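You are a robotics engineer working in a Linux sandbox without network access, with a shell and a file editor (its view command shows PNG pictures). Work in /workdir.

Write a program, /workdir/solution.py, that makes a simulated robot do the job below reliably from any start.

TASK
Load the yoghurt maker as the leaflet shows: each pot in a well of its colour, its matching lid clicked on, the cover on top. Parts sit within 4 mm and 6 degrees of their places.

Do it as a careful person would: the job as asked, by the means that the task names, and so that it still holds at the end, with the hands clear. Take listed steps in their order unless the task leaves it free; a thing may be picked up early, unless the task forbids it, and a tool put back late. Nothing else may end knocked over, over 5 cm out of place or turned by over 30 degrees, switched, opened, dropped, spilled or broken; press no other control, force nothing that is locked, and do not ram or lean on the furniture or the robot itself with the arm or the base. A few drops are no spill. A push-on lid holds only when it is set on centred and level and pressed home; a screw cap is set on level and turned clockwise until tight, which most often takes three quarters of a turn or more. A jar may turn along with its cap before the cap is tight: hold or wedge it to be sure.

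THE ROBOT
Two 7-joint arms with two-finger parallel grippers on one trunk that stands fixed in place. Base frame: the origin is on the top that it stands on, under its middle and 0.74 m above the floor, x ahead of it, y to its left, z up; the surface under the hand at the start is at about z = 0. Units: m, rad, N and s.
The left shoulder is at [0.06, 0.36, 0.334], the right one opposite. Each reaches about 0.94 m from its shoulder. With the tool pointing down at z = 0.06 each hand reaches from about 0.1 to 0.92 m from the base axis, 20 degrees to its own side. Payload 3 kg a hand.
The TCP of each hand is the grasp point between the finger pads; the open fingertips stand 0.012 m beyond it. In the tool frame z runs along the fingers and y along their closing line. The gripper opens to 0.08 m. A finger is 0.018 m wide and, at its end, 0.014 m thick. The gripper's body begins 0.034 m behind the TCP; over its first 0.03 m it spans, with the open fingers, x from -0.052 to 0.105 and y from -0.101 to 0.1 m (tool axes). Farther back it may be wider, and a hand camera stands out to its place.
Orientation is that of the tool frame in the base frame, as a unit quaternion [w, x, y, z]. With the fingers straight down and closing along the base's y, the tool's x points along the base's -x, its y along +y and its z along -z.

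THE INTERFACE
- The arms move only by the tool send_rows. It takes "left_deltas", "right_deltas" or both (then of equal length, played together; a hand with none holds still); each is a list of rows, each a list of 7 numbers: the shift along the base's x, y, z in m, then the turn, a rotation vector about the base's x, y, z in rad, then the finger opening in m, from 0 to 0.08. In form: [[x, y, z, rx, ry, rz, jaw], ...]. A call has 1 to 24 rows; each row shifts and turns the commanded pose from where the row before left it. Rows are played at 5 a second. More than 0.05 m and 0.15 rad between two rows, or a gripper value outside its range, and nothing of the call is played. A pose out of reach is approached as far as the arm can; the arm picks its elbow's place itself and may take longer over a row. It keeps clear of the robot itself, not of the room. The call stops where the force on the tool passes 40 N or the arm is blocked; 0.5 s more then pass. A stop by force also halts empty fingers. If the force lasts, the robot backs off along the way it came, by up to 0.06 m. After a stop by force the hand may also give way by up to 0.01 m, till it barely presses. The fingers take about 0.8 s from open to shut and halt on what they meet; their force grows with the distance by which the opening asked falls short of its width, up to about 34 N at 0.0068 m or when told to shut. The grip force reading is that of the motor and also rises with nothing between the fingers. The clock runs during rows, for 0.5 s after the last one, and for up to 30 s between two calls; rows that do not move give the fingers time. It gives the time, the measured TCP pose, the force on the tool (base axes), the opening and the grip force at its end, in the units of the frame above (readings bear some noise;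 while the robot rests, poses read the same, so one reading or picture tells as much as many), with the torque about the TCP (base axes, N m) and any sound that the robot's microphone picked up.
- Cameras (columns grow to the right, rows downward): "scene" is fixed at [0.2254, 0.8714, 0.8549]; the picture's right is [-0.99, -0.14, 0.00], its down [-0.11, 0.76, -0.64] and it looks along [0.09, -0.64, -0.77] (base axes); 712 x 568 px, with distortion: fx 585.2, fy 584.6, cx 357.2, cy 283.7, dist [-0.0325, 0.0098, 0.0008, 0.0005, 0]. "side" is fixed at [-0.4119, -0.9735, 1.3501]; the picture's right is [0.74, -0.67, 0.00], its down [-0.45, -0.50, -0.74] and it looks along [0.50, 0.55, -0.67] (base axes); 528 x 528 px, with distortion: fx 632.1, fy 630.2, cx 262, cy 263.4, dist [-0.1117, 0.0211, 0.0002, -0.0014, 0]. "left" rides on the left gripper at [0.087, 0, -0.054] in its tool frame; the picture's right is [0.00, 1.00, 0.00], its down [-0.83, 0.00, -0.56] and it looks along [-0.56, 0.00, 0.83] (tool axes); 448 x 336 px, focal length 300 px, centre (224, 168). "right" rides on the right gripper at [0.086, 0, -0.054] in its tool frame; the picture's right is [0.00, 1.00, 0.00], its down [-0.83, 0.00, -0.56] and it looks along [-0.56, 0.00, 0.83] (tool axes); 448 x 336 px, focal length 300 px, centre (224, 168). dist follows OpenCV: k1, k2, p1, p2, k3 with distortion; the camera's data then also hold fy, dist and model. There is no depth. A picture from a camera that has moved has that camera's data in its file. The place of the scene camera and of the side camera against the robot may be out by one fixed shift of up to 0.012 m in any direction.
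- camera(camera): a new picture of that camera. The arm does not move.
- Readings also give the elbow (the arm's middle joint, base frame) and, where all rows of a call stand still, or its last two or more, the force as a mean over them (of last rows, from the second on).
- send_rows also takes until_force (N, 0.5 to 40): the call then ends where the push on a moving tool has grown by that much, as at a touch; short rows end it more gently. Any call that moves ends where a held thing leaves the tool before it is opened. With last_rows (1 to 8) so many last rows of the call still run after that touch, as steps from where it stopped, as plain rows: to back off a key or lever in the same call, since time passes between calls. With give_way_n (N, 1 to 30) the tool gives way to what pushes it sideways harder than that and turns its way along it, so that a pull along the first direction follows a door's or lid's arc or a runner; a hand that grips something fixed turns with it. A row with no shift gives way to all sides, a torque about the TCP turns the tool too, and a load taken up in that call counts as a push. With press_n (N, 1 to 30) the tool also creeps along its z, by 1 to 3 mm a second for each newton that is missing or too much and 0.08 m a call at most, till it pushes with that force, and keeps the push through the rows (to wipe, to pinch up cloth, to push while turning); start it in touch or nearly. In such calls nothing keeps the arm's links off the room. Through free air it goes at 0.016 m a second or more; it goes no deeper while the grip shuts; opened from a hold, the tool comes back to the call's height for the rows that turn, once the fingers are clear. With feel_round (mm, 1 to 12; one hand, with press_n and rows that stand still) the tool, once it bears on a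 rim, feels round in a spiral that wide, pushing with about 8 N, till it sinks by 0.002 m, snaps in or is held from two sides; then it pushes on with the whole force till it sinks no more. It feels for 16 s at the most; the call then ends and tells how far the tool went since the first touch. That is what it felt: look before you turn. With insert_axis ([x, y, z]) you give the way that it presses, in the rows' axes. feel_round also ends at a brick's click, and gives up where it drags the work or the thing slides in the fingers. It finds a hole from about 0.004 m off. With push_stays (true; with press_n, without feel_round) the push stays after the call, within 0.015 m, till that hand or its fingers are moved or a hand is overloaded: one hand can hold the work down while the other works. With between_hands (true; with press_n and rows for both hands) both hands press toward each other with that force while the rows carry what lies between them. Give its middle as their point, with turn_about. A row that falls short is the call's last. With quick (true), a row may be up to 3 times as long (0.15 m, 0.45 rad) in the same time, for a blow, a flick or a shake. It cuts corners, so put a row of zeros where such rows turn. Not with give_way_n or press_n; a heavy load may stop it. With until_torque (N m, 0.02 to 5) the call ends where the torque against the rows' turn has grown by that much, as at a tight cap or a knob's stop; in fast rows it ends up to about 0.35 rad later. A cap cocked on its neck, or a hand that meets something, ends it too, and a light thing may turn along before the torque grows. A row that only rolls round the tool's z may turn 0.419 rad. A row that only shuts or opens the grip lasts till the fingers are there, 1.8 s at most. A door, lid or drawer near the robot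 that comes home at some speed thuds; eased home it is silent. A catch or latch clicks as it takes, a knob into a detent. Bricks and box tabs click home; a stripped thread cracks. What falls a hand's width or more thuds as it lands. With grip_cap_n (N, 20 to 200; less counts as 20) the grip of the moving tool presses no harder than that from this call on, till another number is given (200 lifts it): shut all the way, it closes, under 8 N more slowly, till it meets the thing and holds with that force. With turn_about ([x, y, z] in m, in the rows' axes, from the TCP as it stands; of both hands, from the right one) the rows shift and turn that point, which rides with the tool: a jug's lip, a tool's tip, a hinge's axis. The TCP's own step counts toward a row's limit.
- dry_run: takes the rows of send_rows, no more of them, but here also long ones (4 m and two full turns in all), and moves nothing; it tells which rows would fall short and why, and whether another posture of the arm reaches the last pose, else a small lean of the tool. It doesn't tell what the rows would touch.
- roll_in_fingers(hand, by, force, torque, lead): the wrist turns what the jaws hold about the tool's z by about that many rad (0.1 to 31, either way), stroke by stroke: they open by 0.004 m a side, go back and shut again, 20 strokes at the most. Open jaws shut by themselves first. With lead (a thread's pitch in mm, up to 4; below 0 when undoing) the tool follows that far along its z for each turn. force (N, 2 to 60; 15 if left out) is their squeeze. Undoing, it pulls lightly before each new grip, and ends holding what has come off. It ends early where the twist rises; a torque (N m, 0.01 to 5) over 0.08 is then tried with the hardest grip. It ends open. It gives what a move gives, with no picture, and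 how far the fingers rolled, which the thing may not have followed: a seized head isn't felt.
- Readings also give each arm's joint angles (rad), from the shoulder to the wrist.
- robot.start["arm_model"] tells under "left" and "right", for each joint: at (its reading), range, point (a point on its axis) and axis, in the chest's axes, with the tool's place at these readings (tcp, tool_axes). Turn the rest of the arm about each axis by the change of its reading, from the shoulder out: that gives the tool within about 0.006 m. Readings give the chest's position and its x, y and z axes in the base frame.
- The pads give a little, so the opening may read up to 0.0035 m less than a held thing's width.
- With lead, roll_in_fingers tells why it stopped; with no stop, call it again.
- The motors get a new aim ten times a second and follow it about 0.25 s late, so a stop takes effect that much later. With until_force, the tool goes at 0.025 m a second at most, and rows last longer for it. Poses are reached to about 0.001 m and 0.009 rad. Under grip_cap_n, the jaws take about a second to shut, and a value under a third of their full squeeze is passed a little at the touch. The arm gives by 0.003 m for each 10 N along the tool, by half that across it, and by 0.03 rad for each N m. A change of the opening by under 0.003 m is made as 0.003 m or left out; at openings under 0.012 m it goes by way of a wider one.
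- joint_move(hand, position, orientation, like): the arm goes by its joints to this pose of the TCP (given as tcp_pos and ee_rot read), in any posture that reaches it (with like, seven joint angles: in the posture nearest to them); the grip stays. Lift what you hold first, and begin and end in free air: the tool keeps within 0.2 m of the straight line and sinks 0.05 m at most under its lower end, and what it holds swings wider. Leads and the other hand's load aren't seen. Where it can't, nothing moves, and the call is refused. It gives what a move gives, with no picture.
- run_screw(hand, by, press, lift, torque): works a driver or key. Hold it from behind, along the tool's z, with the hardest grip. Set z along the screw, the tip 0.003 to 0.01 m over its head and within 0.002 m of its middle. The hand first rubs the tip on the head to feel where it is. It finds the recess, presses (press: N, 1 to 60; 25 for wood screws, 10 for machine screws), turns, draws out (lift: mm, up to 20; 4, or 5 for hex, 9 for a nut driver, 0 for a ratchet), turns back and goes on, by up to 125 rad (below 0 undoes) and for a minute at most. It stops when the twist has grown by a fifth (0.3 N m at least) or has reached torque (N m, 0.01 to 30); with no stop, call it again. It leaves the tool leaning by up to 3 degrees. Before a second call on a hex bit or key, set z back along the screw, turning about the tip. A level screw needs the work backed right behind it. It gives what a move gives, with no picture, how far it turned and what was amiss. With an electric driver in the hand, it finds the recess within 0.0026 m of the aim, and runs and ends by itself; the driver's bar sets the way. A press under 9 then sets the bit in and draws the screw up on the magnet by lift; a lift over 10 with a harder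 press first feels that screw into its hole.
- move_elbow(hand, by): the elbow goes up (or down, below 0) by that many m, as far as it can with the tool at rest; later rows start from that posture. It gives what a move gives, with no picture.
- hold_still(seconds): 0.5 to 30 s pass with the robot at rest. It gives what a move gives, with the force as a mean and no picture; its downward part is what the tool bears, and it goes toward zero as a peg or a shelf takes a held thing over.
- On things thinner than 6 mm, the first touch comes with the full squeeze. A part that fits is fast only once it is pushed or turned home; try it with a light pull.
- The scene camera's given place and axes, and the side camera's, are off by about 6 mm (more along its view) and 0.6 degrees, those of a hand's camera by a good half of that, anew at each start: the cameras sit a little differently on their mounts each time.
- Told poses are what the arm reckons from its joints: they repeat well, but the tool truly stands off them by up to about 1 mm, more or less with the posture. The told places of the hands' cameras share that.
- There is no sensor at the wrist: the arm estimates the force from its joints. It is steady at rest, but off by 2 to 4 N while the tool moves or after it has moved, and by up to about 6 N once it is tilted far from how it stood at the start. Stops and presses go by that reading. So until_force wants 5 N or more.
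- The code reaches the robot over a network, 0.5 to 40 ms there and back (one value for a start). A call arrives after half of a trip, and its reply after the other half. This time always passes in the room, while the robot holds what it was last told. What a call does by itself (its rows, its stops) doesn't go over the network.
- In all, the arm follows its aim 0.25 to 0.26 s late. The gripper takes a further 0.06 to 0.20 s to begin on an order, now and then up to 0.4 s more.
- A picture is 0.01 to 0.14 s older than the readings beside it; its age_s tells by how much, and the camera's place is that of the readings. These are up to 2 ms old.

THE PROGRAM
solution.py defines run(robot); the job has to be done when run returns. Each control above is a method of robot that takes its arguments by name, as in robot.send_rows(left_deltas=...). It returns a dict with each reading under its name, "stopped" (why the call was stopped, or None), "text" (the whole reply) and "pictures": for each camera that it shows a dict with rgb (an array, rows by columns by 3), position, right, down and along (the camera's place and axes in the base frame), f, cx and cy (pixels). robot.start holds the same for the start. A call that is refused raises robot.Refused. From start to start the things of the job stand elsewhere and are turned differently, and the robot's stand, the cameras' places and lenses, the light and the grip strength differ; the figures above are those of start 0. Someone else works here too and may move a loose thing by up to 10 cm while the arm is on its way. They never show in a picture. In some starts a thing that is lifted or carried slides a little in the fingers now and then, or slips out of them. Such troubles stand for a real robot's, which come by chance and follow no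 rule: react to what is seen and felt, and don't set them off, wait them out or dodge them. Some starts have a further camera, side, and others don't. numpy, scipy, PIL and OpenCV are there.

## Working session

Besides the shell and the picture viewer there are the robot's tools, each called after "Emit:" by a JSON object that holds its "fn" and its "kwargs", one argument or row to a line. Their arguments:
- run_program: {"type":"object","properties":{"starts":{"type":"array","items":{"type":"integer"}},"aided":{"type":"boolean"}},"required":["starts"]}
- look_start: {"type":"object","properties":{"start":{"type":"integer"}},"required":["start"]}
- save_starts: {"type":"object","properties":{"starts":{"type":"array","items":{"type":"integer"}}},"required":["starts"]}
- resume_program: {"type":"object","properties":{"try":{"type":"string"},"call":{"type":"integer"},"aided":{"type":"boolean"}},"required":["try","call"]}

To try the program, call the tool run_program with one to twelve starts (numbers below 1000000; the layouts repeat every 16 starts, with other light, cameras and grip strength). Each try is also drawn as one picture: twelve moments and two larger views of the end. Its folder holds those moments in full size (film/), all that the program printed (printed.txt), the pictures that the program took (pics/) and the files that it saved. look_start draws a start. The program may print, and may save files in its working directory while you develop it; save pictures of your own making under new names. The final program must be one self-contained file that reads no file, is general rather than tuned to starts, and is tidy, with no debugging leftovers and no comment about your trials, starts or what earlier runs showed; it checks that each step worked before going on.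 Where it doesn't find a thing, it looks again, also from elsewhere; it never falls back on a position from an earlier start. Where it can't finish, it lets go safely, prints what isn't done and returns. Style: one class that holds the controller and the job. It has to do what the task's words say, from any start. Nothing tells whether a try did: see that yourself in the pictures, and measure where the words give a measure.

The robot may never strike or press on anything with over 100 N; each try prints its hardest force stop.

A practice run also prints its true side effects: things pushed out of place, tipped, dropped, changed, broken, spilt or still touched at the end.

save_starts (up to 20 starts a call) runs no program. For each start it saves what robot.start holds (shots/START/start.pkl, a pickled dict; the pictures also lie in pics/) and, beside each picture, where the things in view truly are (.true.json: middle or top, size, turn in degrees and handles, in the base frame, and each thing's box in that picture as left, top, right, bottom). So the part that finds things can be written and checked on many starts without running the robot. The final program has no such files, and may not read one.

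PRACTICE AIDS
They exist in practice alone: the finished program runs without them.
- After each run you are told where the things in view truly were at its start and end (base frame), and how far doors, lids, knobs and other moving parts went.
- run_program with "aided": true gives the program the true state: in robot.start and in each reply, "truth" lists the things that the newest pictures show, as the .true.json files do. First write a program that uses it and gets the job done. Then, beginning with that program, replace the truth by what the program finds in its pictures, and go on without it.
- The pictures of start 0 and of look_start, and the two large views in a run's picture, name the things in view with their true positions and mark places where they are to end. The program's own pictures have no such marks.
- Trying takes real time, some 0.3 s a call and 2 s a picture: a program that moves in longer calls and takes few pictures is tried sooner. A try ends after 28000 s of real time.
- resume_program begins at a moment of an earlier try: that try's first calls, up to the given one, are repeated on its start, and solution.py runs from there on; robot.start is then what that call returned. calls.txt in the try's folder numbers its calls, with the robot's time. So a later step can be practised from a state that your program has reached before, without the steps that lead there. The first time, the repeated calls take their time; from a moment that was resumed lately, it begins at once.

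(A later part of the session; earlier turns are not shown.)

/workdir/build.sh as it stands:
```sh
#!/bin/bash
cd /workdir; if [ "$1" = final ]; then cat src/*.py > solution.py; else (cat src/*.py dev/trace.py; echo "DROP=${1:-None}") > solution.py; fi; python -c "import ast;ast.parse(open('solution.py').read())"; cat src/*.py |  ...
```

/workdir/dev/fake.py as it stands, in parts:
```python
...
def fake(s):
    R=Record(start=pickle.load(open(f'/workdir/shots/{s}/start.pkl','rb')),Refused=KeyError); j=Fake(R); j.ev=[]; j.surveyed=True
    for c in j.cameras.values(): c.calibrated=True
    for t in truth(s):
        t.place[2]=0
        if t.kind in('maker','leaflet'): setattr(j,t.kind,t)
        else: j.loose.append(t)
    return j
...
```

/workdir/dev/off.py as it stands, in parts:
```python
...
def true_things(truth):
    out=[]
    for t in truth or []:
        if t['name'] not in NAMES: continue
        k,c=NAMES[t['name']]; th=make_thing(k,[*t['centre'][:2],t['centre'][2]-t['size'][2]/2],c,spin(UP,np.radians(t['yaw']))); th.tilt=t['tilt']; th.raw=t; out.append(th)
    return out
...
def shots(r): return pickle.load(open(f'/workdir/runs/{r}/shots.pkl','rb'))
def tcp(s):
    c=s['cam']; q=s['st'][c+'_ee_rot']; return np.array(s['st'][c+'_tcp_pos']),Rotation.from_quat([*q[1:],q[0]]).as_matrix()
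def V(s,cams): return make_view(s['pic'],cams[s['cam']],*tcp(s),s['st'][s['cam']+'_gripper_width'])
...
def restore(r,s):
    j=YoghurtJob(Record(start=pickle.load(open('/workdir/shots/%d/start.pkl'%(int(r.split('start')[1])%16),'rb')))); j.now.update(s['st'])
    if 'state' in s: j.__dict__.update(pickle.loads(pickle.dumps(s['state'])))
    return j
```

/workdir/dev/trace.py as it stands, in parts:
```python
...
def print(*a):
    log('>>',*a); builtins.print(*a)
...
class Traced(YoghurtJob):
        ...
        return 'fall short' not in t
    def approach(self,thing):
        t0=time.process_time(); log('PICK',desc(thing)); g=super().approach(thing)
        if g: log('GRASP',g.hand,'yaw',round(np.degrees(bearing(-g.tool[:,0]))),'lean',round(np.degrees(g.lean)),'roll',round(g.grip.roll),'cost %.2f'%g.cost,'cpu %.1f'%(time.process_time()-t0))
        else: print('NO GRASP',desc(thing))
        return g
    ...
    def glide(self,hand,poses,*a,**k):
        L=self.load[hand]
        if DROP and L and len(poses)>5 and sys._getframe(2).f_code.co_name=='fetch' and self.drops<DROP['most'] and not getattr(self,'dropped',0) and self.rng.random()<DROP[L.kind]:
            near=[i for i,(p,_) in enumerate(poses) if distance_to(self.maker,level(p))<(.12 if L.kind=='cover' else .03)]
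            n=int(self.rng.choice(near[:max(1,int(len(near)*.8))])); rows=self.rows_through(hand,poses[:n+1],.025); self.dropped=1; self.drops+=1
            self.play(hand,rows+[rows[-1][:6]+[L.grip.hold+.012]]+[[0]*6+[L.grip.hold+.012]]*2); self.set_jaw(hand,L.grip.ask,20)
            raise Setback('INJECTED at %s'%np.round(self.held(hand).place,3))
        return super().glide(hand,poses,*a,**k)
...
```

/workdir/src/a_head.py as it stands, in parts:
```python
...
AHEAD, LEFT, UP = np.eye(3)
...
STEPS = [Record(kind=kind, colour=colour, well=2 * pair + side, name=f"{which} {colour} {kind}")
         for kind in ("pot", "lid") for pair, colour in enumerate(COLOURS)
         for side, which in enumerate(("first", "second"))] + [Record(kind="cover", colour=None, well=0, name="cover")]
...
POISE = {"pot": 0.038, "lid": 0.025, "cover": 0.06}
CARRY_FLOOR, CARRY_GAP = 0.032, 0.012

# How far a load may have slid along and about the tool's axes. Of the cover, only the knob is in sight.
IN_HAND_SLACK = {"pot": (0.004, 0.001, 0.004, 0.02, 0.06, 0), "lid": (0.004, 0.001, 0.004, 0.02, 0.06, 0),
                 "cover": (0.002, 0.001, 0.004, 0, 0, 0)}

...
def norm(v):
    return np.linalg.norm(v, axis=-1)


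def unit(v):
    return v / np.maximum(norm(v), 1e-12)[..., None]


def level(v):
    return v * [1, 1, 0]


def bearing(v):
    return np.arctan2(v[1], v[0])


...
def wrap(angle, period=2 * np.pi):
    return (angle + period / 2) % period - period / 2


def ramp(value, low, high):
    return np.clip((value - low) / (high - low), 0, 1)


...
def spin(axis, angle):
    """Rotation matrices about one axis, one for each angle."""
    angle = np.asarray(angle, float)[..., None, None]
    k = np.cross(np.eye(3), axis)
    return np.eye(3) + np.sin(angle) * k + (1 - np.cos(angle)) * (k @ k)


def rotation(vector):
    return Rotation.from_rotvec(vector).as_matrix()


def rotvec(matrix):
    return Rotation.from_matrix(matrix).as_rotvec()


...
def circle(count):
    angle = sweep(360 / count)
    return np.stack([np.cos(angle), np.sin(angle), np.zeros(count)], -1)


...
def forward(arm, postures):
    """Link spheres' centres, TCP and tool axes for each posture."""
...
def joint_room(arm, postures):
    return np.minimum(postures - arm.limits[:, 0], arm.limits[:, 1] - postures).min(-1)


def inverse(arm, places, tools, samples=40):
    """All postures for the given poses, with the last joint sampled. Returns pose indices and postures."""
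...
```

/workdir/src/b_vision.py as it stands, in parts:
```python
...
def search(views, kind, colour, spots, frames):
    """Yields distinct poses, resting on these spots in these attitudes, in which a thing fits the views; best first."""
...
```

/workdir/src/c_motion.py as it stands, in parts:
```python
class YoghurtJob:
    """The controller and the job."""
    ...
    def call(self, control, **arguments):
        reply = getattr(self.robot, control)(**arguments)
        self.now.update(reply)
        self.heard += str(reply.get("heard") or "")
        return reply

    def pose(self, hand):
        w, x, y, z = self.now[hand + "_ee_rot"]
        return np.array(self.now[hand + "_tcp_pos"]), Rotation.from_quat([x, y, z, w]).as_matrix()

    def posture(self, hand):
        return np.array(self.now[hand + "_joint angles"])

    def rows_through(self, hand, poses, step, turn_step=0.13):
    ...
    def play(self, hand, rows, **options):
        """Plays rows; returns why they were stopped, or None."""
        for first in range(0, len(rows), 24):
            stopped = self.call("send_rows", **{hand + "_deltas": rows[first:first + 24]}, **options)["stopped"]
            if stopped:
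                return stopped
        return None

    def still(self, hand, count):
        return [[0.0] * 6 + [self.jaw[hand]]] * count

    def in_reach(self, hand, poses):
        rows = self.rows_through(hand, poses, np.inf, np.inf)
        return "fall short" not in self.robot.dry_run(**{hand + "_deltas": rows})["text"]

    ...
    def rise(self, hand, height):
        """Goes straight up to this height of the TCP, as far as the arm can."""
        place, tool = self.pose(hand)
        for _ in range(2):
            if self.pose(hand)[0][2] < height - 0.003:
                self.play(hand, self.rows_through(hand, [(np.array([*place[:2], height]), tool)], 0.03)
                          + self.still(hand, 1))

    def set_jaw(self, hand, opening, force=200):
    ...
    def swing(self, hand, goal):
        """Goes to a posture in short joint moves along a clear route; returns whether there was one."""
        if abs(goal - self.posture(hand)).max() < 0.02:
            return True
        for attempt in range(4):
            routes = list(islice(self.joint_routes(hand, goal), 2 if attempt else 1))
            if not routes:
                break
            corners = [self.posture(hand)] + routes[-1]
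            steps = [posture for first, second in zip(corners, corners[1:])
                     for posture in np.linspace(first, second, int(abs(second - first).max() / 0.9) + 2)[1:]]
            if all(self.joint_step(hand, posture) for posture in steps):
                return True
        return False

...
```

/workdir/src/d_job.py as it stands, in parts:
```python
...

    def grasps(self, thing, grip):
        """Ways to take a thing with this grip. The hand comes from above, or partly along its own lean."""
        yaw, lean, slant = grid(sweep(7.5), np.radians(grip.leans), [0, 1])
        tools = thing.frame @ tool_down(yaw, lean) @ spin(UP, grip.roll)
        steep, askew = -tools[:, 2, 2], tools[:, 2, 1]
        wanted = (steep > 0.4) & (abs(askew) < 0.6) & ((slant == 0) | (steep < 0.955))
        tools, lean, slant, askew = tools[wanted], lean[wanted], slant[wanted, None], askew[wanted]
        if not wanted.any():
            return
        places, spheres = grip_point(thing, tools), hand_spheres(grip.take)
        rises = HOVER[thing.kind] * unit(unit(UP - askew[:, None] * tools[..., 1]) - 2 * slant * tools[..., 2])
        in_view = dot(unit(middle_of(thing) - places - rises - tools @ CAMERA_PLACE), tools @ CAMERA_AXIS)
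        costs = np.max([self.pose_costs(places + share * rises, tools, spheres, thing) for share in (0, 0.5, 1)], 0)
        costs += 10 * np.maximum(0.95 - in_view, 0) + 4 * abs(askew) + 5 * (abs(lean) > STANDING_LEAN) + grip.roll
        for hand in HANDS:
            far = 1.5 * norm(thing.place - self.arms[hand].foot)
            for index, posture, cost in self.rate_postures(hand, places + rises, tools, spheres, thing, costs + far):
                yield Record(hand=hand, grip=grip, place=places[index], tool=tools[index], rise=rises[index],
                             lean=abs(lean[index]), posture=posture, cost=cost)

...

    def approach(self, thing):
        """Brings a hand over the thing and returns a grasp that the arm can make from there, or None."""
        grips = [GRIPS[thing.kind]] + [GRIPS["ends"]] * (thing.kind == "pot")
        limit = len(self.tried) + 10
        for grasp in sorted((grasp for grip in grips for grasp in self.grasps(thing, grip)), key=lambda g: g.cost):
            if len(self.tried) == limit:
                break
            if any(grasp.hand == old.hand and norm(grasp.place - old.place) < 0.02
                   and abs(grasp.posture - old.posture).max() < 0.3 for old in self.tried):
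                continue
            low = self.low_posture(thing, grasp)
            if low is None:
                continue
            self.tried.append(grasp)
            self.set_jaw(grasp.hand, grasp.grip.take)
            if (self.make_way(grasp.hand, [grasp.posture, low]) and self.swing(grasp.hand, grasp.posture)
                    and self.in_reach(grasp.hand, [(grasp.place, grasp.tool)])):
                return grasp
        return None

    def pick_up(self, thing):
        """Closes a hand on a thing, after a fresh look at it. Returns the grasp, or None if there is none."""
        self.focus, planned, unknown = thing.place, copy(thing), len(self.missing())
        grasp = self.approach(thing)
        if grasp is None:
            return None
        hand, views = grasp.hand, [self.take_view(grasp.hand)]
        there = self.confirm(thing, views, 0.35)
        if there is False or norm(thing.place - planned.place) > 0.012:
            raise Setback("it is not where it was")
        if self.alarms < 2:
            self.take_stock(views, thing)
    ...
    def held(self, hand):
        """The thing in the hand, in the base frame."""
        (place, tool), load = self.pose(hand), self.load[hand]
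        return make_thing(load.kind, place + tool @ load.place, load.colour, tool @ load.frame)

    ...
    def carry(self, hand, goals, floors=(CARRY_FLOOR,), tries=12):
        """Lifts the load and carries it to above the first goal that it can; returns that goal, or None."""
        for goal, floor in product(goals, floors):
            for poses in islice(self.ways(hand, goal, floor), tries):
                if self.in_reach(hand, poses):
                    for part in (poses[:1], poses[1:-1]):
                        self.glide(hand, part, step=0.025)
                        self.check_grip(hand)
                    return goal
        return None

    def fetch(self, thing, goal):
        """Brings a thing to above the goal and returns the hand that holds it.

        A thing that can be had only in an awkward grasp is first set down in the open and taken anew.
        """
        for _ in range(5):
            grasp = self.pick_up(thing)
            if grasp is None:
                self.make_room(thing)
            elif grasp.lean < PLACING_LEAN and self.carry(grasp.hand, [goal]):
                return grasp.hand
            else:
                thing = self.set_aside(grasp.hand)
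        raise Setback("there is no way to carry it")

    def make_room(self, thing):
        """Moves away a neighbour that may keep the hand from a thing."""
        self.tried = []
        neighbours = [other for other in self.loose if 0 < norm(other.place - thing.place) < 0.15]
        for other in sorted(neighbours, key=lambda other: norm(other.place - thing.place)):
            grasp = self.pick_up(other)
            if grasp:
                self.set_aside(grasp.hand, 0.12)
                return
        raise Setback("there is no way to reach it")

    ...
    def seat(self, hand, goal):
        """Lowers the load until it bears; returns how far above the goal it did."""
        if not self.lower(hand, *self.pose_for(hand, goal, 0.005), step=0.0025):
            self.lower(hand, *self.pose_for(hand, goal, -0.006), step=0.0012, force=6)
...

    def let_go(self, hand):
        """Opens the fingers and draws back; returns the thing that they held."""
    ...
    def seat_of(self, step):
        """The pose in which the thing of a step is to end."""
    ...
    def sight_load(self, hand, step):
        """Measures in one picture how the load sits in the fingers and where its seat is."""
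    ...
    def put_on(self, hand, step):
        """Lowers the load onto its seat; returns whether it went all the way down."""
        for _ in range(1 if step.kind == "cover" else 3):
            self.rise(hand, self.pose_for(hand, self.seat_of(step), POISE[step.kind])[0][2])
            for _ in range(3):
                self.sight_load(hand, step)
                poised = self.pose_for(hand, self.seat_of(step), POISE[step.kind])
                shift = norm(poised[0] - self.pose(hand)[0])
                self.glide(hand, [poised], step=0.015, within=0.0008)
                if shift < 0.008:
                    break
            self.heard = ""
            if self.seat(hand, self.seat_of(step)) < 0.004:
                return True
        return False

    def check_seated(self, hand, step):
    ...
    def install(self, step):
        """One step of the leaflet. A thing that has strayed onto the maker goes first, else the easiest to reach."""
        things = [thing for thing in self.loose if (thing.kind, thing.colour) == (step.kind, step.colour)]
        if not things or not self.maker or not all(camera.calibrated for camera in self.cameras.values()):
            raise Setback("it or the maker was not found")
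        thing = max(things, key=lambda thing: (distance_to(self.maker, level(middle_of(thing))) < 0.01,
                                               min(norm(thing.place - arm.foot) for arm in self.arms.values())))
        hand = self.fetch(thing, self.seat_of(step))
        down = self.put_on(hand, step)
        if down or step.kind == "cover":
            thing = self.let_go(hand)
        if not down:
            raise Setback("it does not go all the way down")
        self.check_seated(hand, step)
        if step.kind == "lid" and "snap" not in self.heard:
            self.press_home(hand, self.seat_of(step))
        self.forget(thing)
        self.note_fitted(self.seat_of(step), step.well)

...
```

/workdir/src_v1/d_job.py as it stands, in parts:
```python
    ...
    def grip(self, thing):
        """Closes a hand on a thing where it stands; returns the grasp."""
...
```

```bash
cd /workdir; sed -n 255,285p runs/014_start45/log.txt | cut -c1-330; python - <<'E'
import pickle
s=pickle.load(open('shots/13/start.pkl','rb'))
print(s['arm_model']['right']['range'])
E
```

```text
SHOT 33 pick_up
   fit pot blue [0.2074, 0.1034, 0.0001] inc0 by [1.8, -0.7, 0.1] share 0.90 sight 1.00
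   279.0 send_ r [0.2076, 0.1035, 0.1161] w0.0718 F[-1.0, -0.6, -0.4] q[1.1, 0.2, 0.1, 2.4, -0.1, 0.5, -0.0] 
   282.4 send_ r [0.2074, 0.1038, 0.0518] w0.0718 F[-0.7, -0.6, -0.8] q[1.1, 0.4, 0.1, 2.4, -0.1, 0.3, 0.0] 
   283.9 send_ r [0.2074, 0.1038, 0.0517] w0.0494 F[-0.6, -0.4, -0.5] q[1.1, 0.4, 0.1, 2.4, -0.1, 0.3, 0.0] 
  dry right hand would fall short: row 22 (row 22: joint 4 at its end (1 is at the shoulder); short by 0.006 m and 0.0 rad; another posture of the arm reaches the last pose)
  dry right hand would fall short: row 13, 14, 15 (row 13: joint 4 at its end (1 is at the shoulder); short by 0.008 m and 0.035 rad; another posture of the arm reaches the last pose)
  dry right hand would fall short: row 20, 21, 22 (row 20: the arm would meet the robot's body; short by 0.009 m and 0.122 rad; another posture of the arm reaches the last pose)
  dry right hand would fall short: row 20, 21, 22 (row 20: the arm would meet the robot's body; short by 0.008 m and 0.122 rad; another posture of the arm reaches the last pose)
  dry right hand would fall short: row 22 (row 22: joint 4 at its end (1 is at the shoulder); short by 0.008 m and 0.0 rad; another posture of the arm reaches the last pose)
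   286.9 send_ r [0.2073, 0.1039, 0.0833] w0.0494 F[-0.8, -0.7, -1.2] q[1.1, 0.3, 0.1, 2.4, -0.1, 0.4, 0.0] 
   292.4 send_ r [0.2795, -0.166, 0.1389] w0.0494 F[-0.7, 0.5, -1.7] q[1.3, -0.4, -0.8, 3.0, -0.6, 0.5, 0.2] 
CARRIED pot blue [0.279, -0.1658, 0.014] inc0 cpu 1.5
   293.2 send_ r [0.2795, -0.166, 0.1389] w0.0494 F[-0.7, 0.4, -1.9] q[1.3, -0.4, -0.8, 3.0, -0.6, 0.5, 0.2] 
SHOT 34 sight_load
   in hand by [-0.4, -0.7, 0.4] [-0.1, 0.2, -0.0]
   fit maker  [0.3161, -0.0894, -0.0001] inc0 yaw-89.1 by [0.5, -0.3, -0.1] share 1.00 sight 0.29
   294.8 send_ r [0.2784, -0.1662, 0.104] w0.0494 F[0.4, -0.6, -1.8] q[1.4, -0.2, -0.9, 3.0, -0.6, 0.3, 0.2] 
   295.5 send_ r [0.2785, -0.1661, 0.104] w0.0494 F[0.3, -0.7, -1.8] q[1.4, -0.2, -0.9, 3.0, -0.6, 0.3, 0.2] 
SHOT 35 sight_load
   in hand by [0.3, 0.2, 0.1] [-0.0, 0.2, -0.0]
   fit maker  [0.3159, -0.0897, -0.0001] inc0 yaw-89.1 by [-0.2, -0.3, 0.0] share 1.00 sight 0.21
   296.8 send_ r [0.2785, -0.1662, 0.104] w0.0494 F[0.4, -0.7, -1.7] q[1.4, -0.2, -0.9, 3.0, -0.6, 0.3, 0.2] 
   300.1 send_ r [0.2788, -0.1657, 0.0709] w0.0494 F[-0.3, -1.1, -1.5] q[2.2, -0.0, -1.6, 3.0, -0.3, 0.1, 0.0] 
   302.6 send_ r [0.2787, -0.1659, 0.0692] w0.0494 F[-0.5, -0.9, -1.5] q[2.4, -0.0, -1.8, 3.0, -0.3, 0.1, 0.0] 
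SEAT above 0.0031
   303.6 send_ r [0.2789, -0.1662, 0.0683] w0.0623 F[-0.8, -1.0, 0.6] q[2.5, -0.0, -1.9, 3.0, -0.3, 0.1, 0.0] 
   304.3 send_ r [0.2788, -0.1661, 0.0693] w0.0623 F[-0.2, -0.3, 1.0] q[2.4, -0.0, -1.8, 3.0, -0.3, 0.1, 0.0] right hand out of reach, approached as far as the arm can: row 1 (row 1: joint 4 at its end (1 is at the shoul
   305.0 send_ r [0.2787, -0.1658, 0.0701] w0.0623 F[0.1, -1.1, 1.0] q[2.3, -0.0, -1.7, 3.0, -0.3, 0.1, 0.0] right hand out of reach, approached as far as the arm can: row 1 (row 1: joint 4 at its end (1 is at the shoul
   305.8 send_ r [0.2787, -0.1658, 0.0701] w0.0623 F[0.1, -1.1, 1.0] q[2.3, -0.0, -1.7, 3.0, -0.3, 0.1, 0.0] 
SHOT 36 check_seated
[[-2.86234, 2.86234], [-1.72788, 1.72788], [-2.86234, 2.86234], [0.10472, 3.03687], [-2.86234, 2.86234], [-0.57596, 3.12414], [-3.64774, 2.07694]]
```

```bash
cd /workdir; sed -n '635,700p' runs/014_start43/log.txt | grep -v joint | sed 's/q\[[^]]*\]//' | cut -c1-170; ls runs/014_start45 runs/014_start45/film; tail -5 runs/014_start45/calls.txt | cut -c1-200
```

```text
>> cover: it does not go all the way down
   712.3 send_ r [0.2443, 0.0446, 0.2616] w0.0454 F[-0.3, 0.3, -0.3]  
SHOT 64 look_at
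   716.8 send_ r [0.3682, 0.0038, 0.2899] w0.0454 F[-0.9, -0.1, -0.6]  
SHOT 65 look_at
   721.1 send_ r [0.4294, -0.1118, 0.2616] w0.0454 F[-0.5, 0.5, -0.4]  
SHOT 66 look_at
   fit maker  [0.359, -0.0075, -0.0001] inc0 yaw-90.0 by [0.3, 0.6, -0.0] share 0.58 sight 1.07
STOCK 3 [] maker  [0.359, -0.0075, -0.0001] inc0 yaw-90.0 leaflet  [0.6204, 0.1097, 0.0001] inc0 yaw-79.4 cpu 0.7
STEP cover
PICK cover  [0.3586, -0.0067, 0.0357] inc0 yaw89.9
   723.0 send_ r [0.4294, -0.1118, 0.2615] w0.0602 F[-0.6, 0.5, -0.4]  
GRASP right yaw -8 lean 0 roll 0 cost 1.09 cpu 0.2
   729.4 send_ r [0.358, -0.0073, 0.1988] w0.0602 F[-1.5, -0.4, 0.1]  
SHOT 67 pick_up
   fit cover  [0.3589, -0.0069, 0.035] inc0 yaw90.1 by [0.3, -0.2, -0.6] share 0.95 sight 0.68
   730.7 send_ r [0.3588, -0.0078, 0.1978] w0.0602 F[-1.2, 0.6, -0.1]  
   734.8 send_ r [0.359, -0.0074, 0.1084] w0.0602 F[0.0, -2.5, 0.2]  
   736.5 send_ r [0.3588, -0.0077, 0.1079] w0.0278 F[0.1, -2.5, -0.6]  
   738.6 send_ r [0.3585, -0.0075, 0.1708] w0.0278 F[-0.2, 1.0, -2.5]  
   743.5 send_ r [0.3591, -0.0079, 0.171] w0.0278 F[0.0, 1.0, -3.8]  
CARRIED cover  [0.359, -0.0075, 0.0359] inc0 yaw-90.0 cpu 0.6
   744.2 send_ r [0.3591, -0.0079, 0.171] w0.0278 F[-0.1, 1.0, -3.7]  
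SHOT 68 sight_load
   in hand by [0.4, 1.0, -0.4] [0.0, 0.0, 0.0]
   fit maker  [0.3588, -0.0073, -0.0002] inc0 yaw-90.0 by [-0.2, 0.2, -0.1] share 0.82 sight 0.36
   745.5 send_ r [0.3591, -0.0079, 0.1681] w0.0278 F[-0.7, 0.8, -3.3]  
   750.4 send_ r [0.3587, -0.008, 0.1135] w0.0278 F[-0.7, -0.6, -1.1]  
   752.6 send_ r [0.3591, -0.008, 0.1079] w0.0278 F[1.1, -0.4, -1.9]  stopped in row 9 (right hand): the force on the tool changed by as much as was asked; the commanded 
SEAT above -0.0004
   753.6 send_ r [0.3592, -0.0078, 0.108] w0.0448 F[1.0, -0.3, 0.6]  
   755.1 send_ r [0.359, -0.0081, 0.1987] w0.0448 F[0.9, -1.5, -1.0]  
   755.8 send_ r [0.3592, -0.0081, 0.1976] w0.0448 F[1.2, -1.0, -0.8]  
SHOT 69 check_seated
   fit maker  [0.359, -0.0074, -0.0001] inc0 yaw-90.0 by [0.3, -0.1, 0.1] share 0.73 sight 0.35
   fit cover  [0.3589, -0.0065, 0.0354] inc0 yaw-89.9 by [-0.2, 0.9, -0.4] share 0.90 sight 0.68
>> The maker is loaded.
>> cpu 36
runs/014_start45:
calls.txt
film
film.png
log.txt
pics
printed.txt
shots.pkl
solution.py

runs/014_start45/film:
00_0s.png
01_23s.png
02_49s.png
03_81s.png
04_111s.png
05_142s.png
06_169s.png
07_215s.png
08_268s.png
09_336s.png
10_431s.png
11_507s.png
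303 498.7 s joint_move
304 501.0 s send_rows
305 503.1 s joint_move
306 505.1 s joint_move
307 507.1 s joint_move
```

Emit:
{"fn": "save_starts", "kwargs": {
  "starts": [45]
}}

```text
shots/45: start.pkl, pics/000_scene.true.json, pics/000_right.true.json, pics/000_left.true.json, pics/000_side.true.json
```

```bash
cd /workdir; grep -n -E "^(2[0-9][0-9]) " runs/014_start45/calls.txt | awk '$2>302 && $2<308' | cut -c1-80; cat dev/fake.py | head -90
```

```text
214:214 302.6 s send_rows
215:215 303.6 s send_rows
216:216 304.3 s send_rows
217:217 305.0 s send_rows
218:218 305.8 s send_rows
219:219 305.8 s camera
220:220 307.3 s send_rows
# kinematic stand-in: checks that plans exist for every layout and that the code runs
exec(open('/workdir/dev/off.py').read())
class Fake(YoghurtJob):
    def call(self,control,**a):
        if control=='joint_move':
            h=a['hand']; self.setq(h,np.array(a['like']))
        else:
            h='left' if 'left_deltas' in a else 'right'; p,t=self.pose(h); q=self.posture(h)
            for r in a[h+'_deltas']:
                p=p+r[:3]; t=rotation(r[3:6])@t
                if norm(np.array(r[:6]))>1e-4:
                    _,Q=inverse(self.arms[h],p[None],t[None],120)
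                    if len(Q): q=Q[np.argmin(norm(Q-q))]
                L=self.load[h]
                if L:
                    self.setp(h,p,t); H=self.held(h); z=H.place[2]-rest_offset(H.kind,H.frame)[2]
                    if 'until_force' in a and z<(SEAT[H.kind] if distance_to(self.maker,level(H.place))<.001 else 0): break
            self.setp(h,p,t); self.now[h+'_joint angles']=q
            w=r[6]; self.now[h+'_gripper_width']=w
            if 'press_n' in a: self.heard+='snap'
        return {'stopped':None}
    def setp(self,h,p,t):
        x,y,z,w=Rotation.from_matrix(t).as_quat(); self.now[h+'_tcp_pos']=p; self.now[h+'_ee_rot']=[w,x,y,z]
    def setq(self,h,q):
        _,p,t=forward(self.arms[h],q); self.setp(h,p[0],t[0]); self.now[h+'_joint angles']=q
    def in_reach(self,h,poses): return len(set(inverse(self.arms[h],np.array([p for p,_ in poses]),np.array([t for _,t in poses]))[0]))==len(poses)
    def take_view(self,h): return None
    def confirm(self,*a): return True
    def take_stock(self,*a): pass
    def survey(self): pass
    def find_strays(self,*a): pass
    def sight_load(self,*a): pass
    def check_seated(self,*a): pass
    def take_load(self,h,t,g): super().take_load(h,t,g); self.now[h+'_gripper_width']=g.hold
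    def holds(self,h): return True
    def tool_spheres(self,h,opening=None): return super().tool_spheres(h,self.load[h].grip.hold if self.load[h] else opening)
    def approach(self,t):
        g=super().approach(t); self.ev.append('%s%s%s'%(t.kind[0],g.hand[0].upper(),round(np.degrees(g.lean))) if g else 'NOGRASP'); return g
    def carry(self,h,goals,*a):
        t0=time.time(); g=super().carry(h,goals,*a); dt=time.time()-t0
        if not g or dt>4: self.ev.append('(%s %.0fs)'%('ok' if g else 'NOCARRY',dt))
        return g
ATTEMPTS=1
def fake(s):
    R=Record(start=pickle.load(open(f'/workdir/shots/{s}/start.pkl','rb')),Refused=KeyError); j=Fake(R); j.ev=[]; j.surveyed=True
    for c in j.cameras.values(): c.calibrated=True
    for t in truth(s):
        t.place[2]=0
        if t.kind in('maker','leaflet'): setattr(j,t.kind,t)
        else: j.loose.append(t)
    return j
if __name__=='__main__':
  for s in map(int,sys.argv[1:]):
    j=fake(s); t0=time.time(); m=j.missing()
    for k,c in m:
        if k in RADIUS: STEPS[:]=STEPS
    j.work(); print(s,m,' '.join(j.ev),'%.0fs'%(time.time()-t0),flush=True)
```

```bash
cd /workdir; cat > dev/t_fk.py <<'E'
exec(open('/workdir/dev/off.py').read())
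r='014_start45'; S=shots(r); st=pickle.load(open('shots/45/start.pkl','rb'))
j=YoghurtJob(Record(start=st)); E=[]
for s in S:
    h=s['cam']; p,t=tcp(s); _,P,T=forward(j.arms[h],np.array(s['st'][h+'_joint angles'])); E.append([*(P[0]-p)*1e3,np.degrees(norm(rotvec(T[0]@t.T)))])
E=np.array(E); print(abs(E).max(0).round(2),E.std(0).round(2))
s=S[36]; j.now.update(s['st']); j.__dict__.update(s['state']); h='right'; arm=j.arms[h]; q=j.posture(h); print(q)
p,t=j.pose(h)
for lift in (0,0.01,0.02,0.04,0.065):
    _,Q=inverse(arm,(p+lift*UP)[None],t[None],200)
    mid=forward(arm,(Q+q)/2)[1]; dev=norm(level(mid-p)); d=norm(Q-q); o=np.argsort(d)[:40:8]
    print(lift,len(Q))
    for i in o: print('   ',Q[i].round(2),'dev %.4f room %.2f'%(dev[i],joint_room(arm,Q[i])))
E
python dev/t_fk.py
```

```text
[1.1  0.82 0.67 0.25] [0.39 0.35 0.35 0.05]
[ 2.302 -0.042 -1.684  3.032 -0.321  0.105  0.019]
0 118
    [ 2.28 -0.16 -1.83  2.98 -0.9   0.19  0.42] dev 0.0037 room 0.06
    [ 2.16 -0.36 -1.79  2.93 -1.23  0.37  0.64] dev 0.0131 room 0.11
    [ 2.34  0.2  -1.33  2.96  1.03  0.24 -0.91] dev 0.0146 room 0.08
    [ 1.93 -1.21 -1.76  2.9  -1.67  1.16  0.76] dev 0.0687 room 0.14
    [ 1.56  0.47 -1.06  2.64 -2.09 -0.48  1.78] dev 0.0829 room 0.09
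0.01 89
    [ 2.01 -0.25 -1.59  2.97 -0.99  0.29  0.48] dev 0.0083 room 0.07
    [ 2.   -0.62 -1.67  2.92 -1.36  0.62  0.7 ] dev 0.0305 room 0.12
    [ 2.57  0.41 -1.5   2.94  1.22  0.44 -1.02] dev 0.0269 room 0.10
    [ 1.6   0.44 -1.09  2.63 -2.17 -0.49  1.87] dev 0.0849 room 0.08
    [-0.56 -0.24  1.57  2.97  1.    0.3  -0.88] dev 0.0368 room 0.07
0.02 71
    [ 1.88 -0.35 -1.47  2.97 -1.05  0.39  0.51] dev 0.0154 room 0.07
    [ 2.73  0.31 -1.71  2.98  1.02  0.37 -0.88] dev 0.0207 room 0.06
    [ 2.66  0.67 -1.55  2.93  1.35  0.69 -1.08] dev 0.0491 room 0.11
    [-0.41 -0.31  1.43  2.98  1.02  0.37 -0.88] dev 0.0388 room 0.06
    [-0.48 -0.81  1.62  2.92  1.42  0.82 -1.1 ] dev 0.0757 room 0.11
0.04 44
    [ 1.75 -0.54 -1.36  2.97 -1.11  0.58  0.53] dev 0.0311 room 0.06
    [ 2.77  0.72 -1.68  2.95  1.27  0.76 -1.02] dev 0.0578 room 0.09
    [-0.35 -0.65  1.43  2.96  1.22  0.69 -0.99] dev 0.0606 room 0.08
    [-1.37  0.58  1.74  2.97 -1.15  0.62  0.56] dev 0.1248 room 0.07
    [-0.21  0.33  1.1   2.57  2.52 -0.5  -2.63] dev 0.1424 room 0.08
0.065 22
    [ 1.68 -0.73 -1.28  2.97 -1.11  0.78  0.53] dev 0.0481 room 0.06
    [ 2.77  1.24 -1.67  2.94  1.41  1.26 -1.08] dev 0.1072 room 0.09
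    [-1.41  0.85  1.79  2.96 -1.21  0.89  0.59] dev 0.1911 room 0.08
```

```bash
cd /workdir; cat src/a_head.py src/b_vision.py src/c_motion.py src/d_job.py > solution.py; cat >> solution.py <<'E'
def run(robot):
    j=YoghurtJob.__new__(YoghurtJob); j.robot=robot; j.now=dict(robot.start); j.heard=''; j.jaw={'right':0.062,'left':0.062}
    h='right'; place,tool=j.pose(h); print(place, j.posture(h), 'arm_model' in robot.start)
    ok=[]
    for mag in (0,.06,.12,.25):
        res=[]
        for d in circle(8)[:8 if mag else 1]:
            poses=[(place+s*0.065*UP,rotation(mag*d*min(1,2*s))@tool) for s in (.25,.5,1)]
            r=j.in_reach(h,poses); res.append(int(r))
            if r: ok.append(poses)
        print(mag,res)
    print(robot.dry_run(right_deltas=[[0,0,.065,0,0,0,.062]])['text'][:600])
    if ok:
        j.play(h,j.rows_through(h,ok[0],.03)+j.still(h,1)); print(j.pose(h)[0],j.posture(h))
E
```

```text
(no output)
```

Emit:
{"fn": "resume_program", "kwargs": {
  "try": "014_start45",
  "call": 215,
  "aided": true
}}

```text
start 45: the program ran to its end; ended at 306 s after 27 calls; force stops 0; side effects: none; picture: runs/016_start45/film.png
truly, at the start (base frame, m): yoghurt maker middle [0.315, -0.088, 0.022], turned -89.0 degrees; strawberry pot middle [0.147, 0.191, 0.033], turned -165.0 degrees; strawberry pot middle [0.461, 0.12, 0.033], turned 4.0 degrees; mango pot middle [0.253, 0.208, 0.033], turned 75.0 degrees; mango pot middle [0.133, 0.012, 0.033], turned 55.0 degrees; plain pot middle [0.206, 0.104, 0.033], turned 118.0 degrees; plain pot middle [0.26, 0.345, 0.033], turned 145.0 degrees; clear cover middle [0.566, -0.357, 0.04], turned 119.0 degrees; red lid middle [0.222, -0.363, 0.006], turned 58.0 degrees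; red lid middle [0.285, -0.581, 0.006], turned 120.0 degrees; yellow lid middle [0.151, -0.147, 0.006], turned -95.0 degrees; yellow lid middle [0.378, -0.49, 0.006], turned -67.0 degrees; blue lid middle [0.152, -0.248, 0.006], turned -61.0 degrees; blue lid middle [0.373, -0.295, 0.006], turned -171.0 degrees; leaflet middle [0.615, 0.095, 0.133], turned -92.0 degrees
truly, at the end (base frame, m): yoghurt maker middle [0.315, -0.088, 0.022], turned -89.0 degrees; strawberry pot middle [0.351, -0.011, 0.047], turned 105.0 degrees; strawberry pot middle [0.274, -0.013, 0.047], turned -25.0 degrees; mango pot middle [0.352, -0.088, 0.047], turned 45.0 degrees; mango pot middle [0.277, -0.089, 0.047], turned 62.0 degrees; plain pot middle [0.277, -0.165, 0.047], turned 96.0 degrees; plain pot middle [0.26, 0.345, 0.033], turned 145.0 degrees; clear cover middle [0.566, -0.357, 0.04], turned 119.0 degrees; red lid middle [0.222, -0.363, 0.006], turned 58.0 degrees; red lid middle [0.285, -0.581, 0.006], turned 120.0 degrees; yellow lid middle [0.151, -0.147, 0.006], turned -95.0 degrees; yellow lid middle [0.378, -0.49, 0.006], turned -67.0 degrees; blue lid middle [0.152, -0.248, 0.006], turned -61.0 degrees; blue lid middle [0.373, -0.295, 0.006], turned -171.0 degrees; leaflet middle [0.615, 0.095, 0.133], turned -92.0 degrees
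[ 0.2787 -0.166   0.0683] [ 2.529 -0.04  -1.909  3.032 -0.314  0.096  0.014] True
0 [0]
0.06 [0, 0, 0, 0, 0, 0, 0, 0]
0.12 [0, 0, 0, 0, 0, 0, 0, 0]
0.25 [0, 1, 0, 0, 1, 0, 0, 0]
right hand would fall short: row 1 (row 1: joint 4 at its end (1 is at the shoulder); short by 0.064 m and 0.0 rad; another posture of the arm reaches the last pose)
[ 0.2783 -0.166   0.1333] [ 1.496e+00 -5.380e-01 -1.148e+00  3.019e+00 -5.290e-01  5.100e-01
 -3.000e-03]
```

```bash
cd /workdir; cat src/a_head.py src/b_vision.py src/c_motion.py src/d_job.py > solution.py; cat >> solution.py <<'E'
def run(robot):
    j=YoghurtJob.__new__(YoghurtJob); j.robot=robot; j.now=dict(robot.start); j.heard=''; j.jaw={'right':0.062,'left':0.062}
    h='right'; place,tool=j.pose(h); np.set_printoptions(precision=3,suppress=True)
    import re
    def short(poses):
        t=robot.dry_run(right_deltas=j.rows_through(h,poses,np.inf,np.inf))['text']; m=re.search(r'row ([\d, ]+) \(.*short by ([\d.]+) m and ([\d.]+)',t)
        return m.groups() if m else 'ok'
    for mag in (.12,.2):
        print(mag,[short([(place,rotation(mag*d)@tool),(place+0.065*UP,rotation(mag*d)@tool)]) for d in circle(8)])
    for by in (-.02,-.02,-.03):
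        r=j.call('move_elbow',hand=h,by=by); print(r['text'].split('\n')[0][:200],j.pose(h)[0],j.posture(h),r['right_elbow'],short([(place+0.065*UP,tool)]))
    j.rise(h,place[2]+.065); print(j.pose(h)[0],j.posture(h))
E
```

```text
(no output)
```

Emit:
{"fn": "resume_program", "kwargs": {
  "try": "014_start45",
  "call": 215,
  "aided": true
}}

```text
start 45: the program ran to its end; ended at 308 s after 24 calls; force stops 0; side effects: none; picture: runs/017_start45/film.png
truly, at the start (base frame, m): yoghurt maker middle [0.315, -0.088, 0.022], turned -89.0 degrees; strawberry pot middle [0.147, 0.191, 0.033], turned -165.0 degrees; strawberry pot middle [0.461, 0.12, 0.033], turned 4.0 degrees; mango pot middle [0.253, 0.208, 0.033], turned 75.0 degrees; mango pot middle [0.133, 0.012, 0.033], turned 55.0 degrees; plain pot middle [0.206, 0.104, 0.033], turned 118.0 degrees; plain pot middle [0.26, 0.345, 0.033], turned 145.0 degrees; clear cover middle [0.566, -0.357, 0.04], turned 119.0 degrees; red lid middle [0.222, -0.363, 0.006], turned 58.0 degrees; red lid middle [0.285, -0.581, 0.006], turned 120.0 degrees; yellow lid middle [0.151, -0.147, 0.006], turned -95.0 degrees; yellow lid middle [0.378, -0.49, 0.006], turned -67.0 degrees; blue lid middle [0.152, -0.248, 0.006], turned -61.0 degrees; blue lid middle [0.373, -0.295, 0.006], turned -171.0 degrees; leaflet middle [0.615, 0.095, 0.133], turned -92.0 degrees
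truly, at the end (base frame, m): yoghurt maker middle [0.315, -0.088, 0.022], turned -89.0 degrees; strawberry pot middle [0.351, -0.011, 0.047], turned 105.0 degrees; strawberry pot middle [0.274, -0.013, 0.047], turned -25.0 degrees; mango pot middle [0.352, -0.088, 0.047], turned 45.0 degrees; mango pot middle [0.277, -0.089, 0.047], turned 62.0 degrees; plain pot middle [0.277, -0.165, 0.047], turned 96.0 degrees; plain pot middle [0.26, 0.345, 0.033], turned 145.0 degrees; clear cover middle [0.566, -0.357, 0.04], turned 119.0 degrees; red lid middle [0.222, -0.363, 0.006], turned 58.0 degrees; red lid middle [0.285, -0.581, 0.006], turned 120.0 degrees; yellow lid middle [0.151, -0.147, 0.006], turned -95.0 degrees; yellow lid middle [0.378, -0.49, 0.006], turned -67.0 degrees; blue lid middle [0.152, -0.248, 0.006], turned -61.0 degrees; blue lid middle [0.373, -0.295, 0.006], turned -171.0 degrees; leaflet middle [0.615, 0.095, 0.133], turned -92.0 degrees
0.12 [('1, 2', '0.0', '0.122'), 'ok', 'ok', 'ok', 'ok', ('1, 2', '0.0', '0.122'), ('1, 2', '0.0', '0.122'), ('1, 2', '0.0', '0.122')]
0.2 [('1, 2', '0.0', '0.209'), 'ok', 'ok', 'ok', 'ok', ('1, 2', '0.0', '0.192'), ('1, 2', '0.0', '0.209'), ('1, 2', '0.0', '0.209')]
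time: 304.9 [ 0.279 -0.166  0.068] [ 2.529 -0.04  -1.909  3.032 -0.314  0.096  0.014] [0.1381, -0.319, 0.649] ('1', '0.064', '0.0')
time: 305.7 [ 0.279 -0.166  0.068] [ 2.529 -0.04  -1.909  3.032 -0.314  0.096  0.014] [0.1381, -0.319, 0.649] ('1', '0.064', '0.0')
time: 306.6 [ 0.279 -0.166  0.068] [ 2.529 -0.04  -1.909  3.032 -0.314  0.096  0.014] [0.1381, -0.319, 0.649] ('1', '0.064', '0.0')
[ 0.279 -0.166  0.07 ] [ 2.3   -0.042 -1.684  3.032 -0.323  0.105  0.019]
```

```bash
cd /workdir; grep -E "^(STEP|PICK|GRASP|CARRIED|>>)|  dry|out of reach" runs/013_start29/log.txt | sed 's/q\[[^]]*\]//; s/(1 is at the shoulder)//; s/another posture.*//' | cut -c1-130 | awk '/STEP first blue pot/,/STEP first red lid/; /STEP first blue lid/,/STEP cover/'; echo; for r in runs/01[234]_*; do echo -n "$(basename $r):$(grep -c '  dry' $r/log.txt)/$(grep -c 'out of reach' $r/log.txt) "; done
```

```text
STEP first blue pot
PICK pot blue [0.2071, 0.1048, 0.0] inc0
GRASP right yaw 75 lean 0 roll 0 cost 0.96 cpu 0.5
  dry right hand would fall short: row 22 (row 22: joint 4 at its end ; short by 0.006 m and 0.0 rad; 
  dry right hand would fall short: row 13, 14, 15 (row 13: joint 4 at its end ; short by 0.005 m and 0.035 rad; 
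  dry right hand would fall short: row 20, 21, 22 (row 20: the arm would meet the robot's body; short by 0.012 m and 0.14 rad; 
  dry right hand would fall short: row 20, 21, 22 (row 20: the arm would meet the robot's body; short by 0.008 m and 0.122 rad; 
CARRIED pot blue [0.2788, -0.1635, 0.014] inc0 cpu 1.6
STEP second blue pot
PICK pot blue [0.2612, 0.3469, 0.0] inc0
GRASP right yaw 23 lean 20 roll 0 cost 2.56 cpu 0.6
>> second blue pot: a move was stopped
STEP second blue pot
PICK pot blue [0.2875, 0.1959, 0.0] inc0
GRASP right yaw 68 lean 0 roll 0 cost 1.08 cpu 0.7
>> second blue pot: things are not where they were
STEP second blue pot
PICK pot blue [0.2843, 0.1031, 0.0] inc0
GRASP right yaw 67 lean 0 roll 0 cost 0.99 cpu 0.4
CARRIED pot blue [0.3554, -0.1631, 0.0139] inc0 cpu 0.6
STEP first red lid
STEP first blue lid
PICK lid blue [0.3732, -0.2954, 0.0] inc0
GRASP left yaw -45 lean 0 roll 0 cost 1.91 cpu 0.3
CARRIED lid blue [0.2795, -0.1655, 0.0709] inc0 cpu 0.4
STEP second blue lid
PICK lid blue [0.1524, -0.2484, 0.0] inc0
GRASP left yaw -105 lean 20 roll 0 cost 4.86 cpu 0.2
CARRIED lid blue [0.3549, -0.1635, 0.0709] inc0 cpu 0.4
STEP cover

012_start0:0/2 012_start12:13/4 012_start15:0/0 012_start3:0/0 013_start21:4/3 013_start22:0/0 013_start24:13/3 013_start27:0/0 013_start29:4/0 013_start30:0/0 013_start33:0/0 013_start34:0/0 013_start36:0/0 013_start39:10/0 013_start41:0/0 013_start42:0/0 014_start43:0/0 014_start45:5/2 014_start48:0/2 014_start53:4/0 
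```

```bash
cd /workdir; cat > dev/t_cov.py <<'E'
exec(open('/workdir/dev/off.py').read())
for r in sorted(glob.glob('/workdir/runs/01[2-9]_*/shots.pkl')+glob.glob('/workdir/runs/0[2-9]*/shots.pkl')):
    r=r.split('/')[-2]
    if len(sys.argv)>1 and r[:3]<sys.argv[1]: continue
    S=shots(r)
    for i,s in enumerate(S):
        if s['name']=='sight_load' and 'state' in s and s['state']['load'][s['cam']].kind=='cover' and s['truth']:
            j=restore(r,s); h=s['cam']; T={t.kind:t for t in true_things(s['truth'])}
            if 'cover' not in T or 'maker' not in T: print(r,'no truth'); continue
            j.take_view=lambda h: V(s,j.cameras)
            b=j.held(h); j.sight_load(h,STEPS[-1]); c=j.held(h); m=j.maker; tc,tm=T['cover'],T['maker']
            e=lambda c:((c.place-m.place)-(np.array(tc.raw['centre'])-[0,0,.04]-tm.place))@m.frame*1e3
            print(r,i,'before',e(b).round(1),'after',e(c).round(1),'yaw err c %.1f m %.1f'%(np.degrees(wrap(bearing(c.frame[:,0])-bearing(tc.frame[:,0]),np.pi)),np.degrees(wrap(bearing(m.frame[:,0])-bearing(tm.frame[:,0]),np.pi))),'tilt',tc.tilt)
E
python dev/t_cov.py; python -c "
import pickle;s=pickle.load(open('/workdir/runs/014_start53/shots.pkl','rb'))[57];print([t for t in s['truth'] if 'cover' in t['name']])"; sed -n '610,680p' runs/014_start53/log.txt | grep -E "PICK|SEAT|fit|hand by" | cut -c1-150
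```

```text
012_start0 64 before [-2.1 -0.7  0.5] after [-1.8 -0.  -0.5] yaw err c 0.2 m -0.3 tilt 0
012_start12 87 before [-0.9 -1.4  0.3] after [-0.8 -0.6  1.1] yaw err c 0.3 m 0.6 tilt 0
012_start15 74 before [-2.4  0.4  0.2] after [-1.3  0.1 -0.4] yaw err c -0.6 m -0.5 tilt 0
012_start3 59 before [ 0.7  0.9 -0.1] after [0.4 0.1 0.6] yaw err c 0.6 m -0.4 tilt 0
013_start21 66 before [0.  0.9 0.3] after [ 0.1  0.6 -0.2] yaw err c 0.2 m -0.1 tilt 0
013_start22 54 before [ 0.4 -0.1  0.1] after [-0.1  0.6 -0.3] yaw err c -0.5 m 0.0 tilt 0
013_start24 62 before [-1.4  0.3  0.2] after [-0.7  0.1  0.4] yaw err c -0.7 m -0.5 tilt 0
013_start27 63 before [-0.6 -0.1  0.2] after [ 0.  -0.5  0.6] yaw err c 0.1 m 0.4 tilt 0
013_start29 70 before [ 0.3 -0.4 -0.3] after [ 0.2  0.4 -0. ] yaw err c -0.9 m -0.0 tilt 0
013_start30 63 before [ 0.4  0.7 -0.1] after [-0.   0.6 -0.4] yaw err c 0.8 m -0.3 tilt 0
013_start33 63 before [-0.4  0.6 -0.4] after [-0.1  0.4 -0.5] yaw err c 0.5 m -0.4 tilt 0
013_start34 74 before [-0.6 -0.7 -0.3] after [ 0.  -0.2 -0.7] yaw err c 0.5 m 0.0 tilt 0
013_start36 66 before [0.6 0.7 0.6] after [0.5 0.4 1. ] yaw err c -1.4 m -0.7 tilt 1
013_start39 73 before [ 0.2  0.7 -0.2] after [ 0.9  1.  -0.6] yaw err c 0.5 m 0.4 tilt 0
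013_start41 153 before [ 0.6  1.9 -0.2] after [0.7 1.2 0.4] yaw err c -0.3 m -0.4 tilt 0
013_start42 56 before [ 1.3 -0.   0.7] after [ 1.1  0.2 -0.3] yaw err c -0.3 m 0.0 tilt 0
014_start43 63 before [0.2 0.3 0.2] after [-0.3 -0.9  1.4] yaw err c -0.2 m -0.0 tilt 0
014_start43 68 before [ 1.2  0.5 -0.7] after [ 0.2  0.2 -0.3] yaw err c 0.2 m 0.0 tilt 0
014_start48 66 before [ 0.7 -0.3  3.9] after [-0.2 -0.5  0.3] yaw err c -0.6 m -0.2 tilt 0
014_start53 57 before [0.5 0.2 4.1] after [ 0.1  0.2 -0.5] yaw err c 3.0 m 0.0 tilt 0
014_start53 62 before [ 1.9 -0.4  0.2] after [ 1.2  0.8 -0.3] yaw err c -0.9 m 0.1 tilt 0
[{'name': 'clear cover', 'centre': [0.241, 0.135, 0.134], 'size': [0.246, 0.17, 0.08], 'yaw': 176.0, 'tilt': 0, 'foot_top_z': [0.093, 0.174]}]
   fit maker  [0.2405, 0.1339, -0.0002] inc0 yaw-0.9 by [0.8, 0.5, -0.2] share 0.56 sight 1.08
PICK cover  [0.2405, 0.1341, 0.0438] inc0 yaw176.0
   fit cover  [0.2398, 0.1329, 0.0436] inc0 yaw175.5 by [-0.7, -1.2, -0.1] share 0.91 sight 0.74
   in hand by [-1.1, 1.0, 0.5] [-0.0, 0.0, 0.0]
   fit maker  [0.2398, 0.1336, 0.0001] inc0 yaw-0.9 by [-0.7, -0.3, 0.2] share 0.85 sight 0.35
SEAT above -0.0008
   fit maker  [0.2401, 0.1334, 0.0] inc0 yaw-0.9 by [0.3, -0.2, -0.0] share 0.71 sight 0.35
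   fit cover  [0.2401, 0.1327, 0.0356] inc0 yaw-1.1 by [-0.0, -0.7, -0.4] share 0.95 sight 0.73
```

```bash
cd /workdir; python - <<'E'
import re
def sub(f,a,b,n=1):
    s=open(f).read(); assert s.count(a)>=1,(f,a); open(f,'w').write(s.replace(a,b) if n==0 else s.replace(a,b,n))
C='src/c_motion.py'; D='src/d_job.py'
sub(C,'''        """Goes straight up to this height of the TCP, as far as the arm can."""
        place, tool = self.pose(hand)
        for _ in range(2):
            if self.pose(hand)[0][2] < height - 0.003:
                self.play(hand, self.rows_through(hand, [(np.array([*place[:2], height]), tool)], 0.03)
                          + self.still(hand, 1))
''','''        """Goes straight up to this height of the TCP. Where the arm can't, it leans the tool a little first."""
        axes = spin(UP, np.radians([0, 180, 45, 225, 135, 315, 90, 270])) @ unit(level(self.pose(hand)[1][:, 1]))
        for lean in np.vstack([np.zeros((2, 3)), 0.1 * axes, 0.2 * axes]):
            place, tool = self.pose(hand)
            if place[2] > height - (0.01 if lean.any() else 0.003):
                return
            poses = [(spot, rotation(lean) @ tool) for spot in (place, level(place) + height * UP)]
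            if not lean.any() or self.in_reach(hand, poses):
                self.play(hand, self.rows_through(hand, poses[not lean.any():], 0.03) + self.still(hand, 1))
''')
sub(C,'''            if not routes:
                break
            corners''','''            if not routes and (attempt or self.pose(hand)[0][2] > 0.15):
                break
            if not routes:
                self.rise(hand, 0.2)
                continue
            corners''')
sub(D,'''    def grasps(self, thing, grip):
        """Ways to take a thing with this grip. The hand comes from above, or partly along its own lean."""
''','''    def grasps(self, thing, grip, goal):
        """Ways to take a thing with this grip. The hand comes from above, or partly along its own lean.

        An arm can bring an upright tool no closer to its base than about 0.3 m, which matters at the goal too.
        """
''')
sub(D,'''            far = 1.5 * norm(thing.place - self.arms[hand].foot)
''','''            foot = self.arms[hand].foot
            far = 1.5 * norm(thing.place - foot) + 2 * ramp(norm(level(goal.place) - foot), 0.33, 0.3) * (lean == 0)
''')
sub(D,'def approach(self, thing):','def approach(self, thing, goal):')
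sub(D,'''        for grasp in sorted((grasp for grip in grips for grasp in self.grasps(thing, grip)), key=lambda g: g.cost):
''','''        grasps = [grasp for grip in grips for grasp in self.grasps(thing, grip, goal)]
        for grasp in sorted(grasps, key=lambda grasp: grasp.cost):
''')
sub(D,'def pick_up(self, thing):','def pick_up(self, thing, goal):')
sub(D,'grasp = self.approach(thing)','grasp = self.approach(thing, goal)')
sub(D,'grasp = self.pick_up(thing)','grasp = self.pick_up(thing, goal)')
sub(D,'grasp = self.pick_up(other)','grasp = self.pick_up(other, other)')
sub(D,'if self.in_reach(hand, poses):\n                    for part','if self.in_reach(hand, poses + poses[-2:-1]):\n                    for part')
sub(D,'''"""Lowers the load onto its seat; returns whether it went all the way down."""''','''"""Lowers the load onto its seat; returns how far above the seat it came to bear."""''')
sub(D,'''            if self.seat(hand, self.seat_of(step)) < 0.004:
                return True
        return False
''','''            above = self.seat(hand, self.seat_of(step))
            if above < SEATED:
                break
        return above
''')
sub(D,'''        down = self.put_on(hand, step)
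        if down or step.kind == "cover":
            thing = self.let_go(hand)
        if not down:
''','''        above = self.put_on(hand, step)
        if above < (ON_THE_RIM if step.kind == "cover" else SEATED):
            thing = self.let_go(hand)
        if above >= SEATED:
''')
sub('src/a_head.py','''CARRY_FLOOR, CARRY_GAP = 0.032, 0.012
''','''CARRY_FLOOR, CARRY_GAP = 0.032, 0.012

# How far above its seat a load may bear: to count as seated, and for the cover to rest safely on the maker's rim.
SEATED, ON_THE_RIM = 0.004, 0.014
''')
T='dev/trace.py'
sub(T,"def approach(self,thing):","def approach(self,thing,goal):"); sub(T,"super().approach(thing)","super().approach(thing,goal)"); sub(T,"sys._getframe(2).f_code.co_name=='fetch'","sys._getframe(3).f_code.co_name=='fetch'")
F='dev/fake.py'; sub(F,"def approach(self,t):","def approach(self,t,goal):"); sub(F,"super().approach(t)","super().approach(t,goal)")
E
./build.sh "dict(most=6,pot=.25,lid=.4,cover=1)"; timeout 100 python dev/fake.py 13 5
```

```text
The maker is loaded.
13 [] pL0 pR10 pR0 pR0 pR10 pR20 lR20 lL26 lR10 lR10 lL0 lL0 lL20 cR0 13s
The maker is loaded.
5 [] pR10 pL56 pR10 pL10 pL50 pL10 pL0 pL30 pL10 lL10 lR30 lR10 lR0 lR10 lL20 lR20 cR0 19s
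```

```bash
cd /workdir; sed -i "s/and self.drops<DROP\['most'\] and/and (self.drops<DROP['most'] or L.kind=='cover') and/" dev/trace.py; ./build.sh "dict(most=5,pot=.3,lid=.45,cover=1)"; grep -c "L.kind=='cover') and" solution.py
```

```text
1
```

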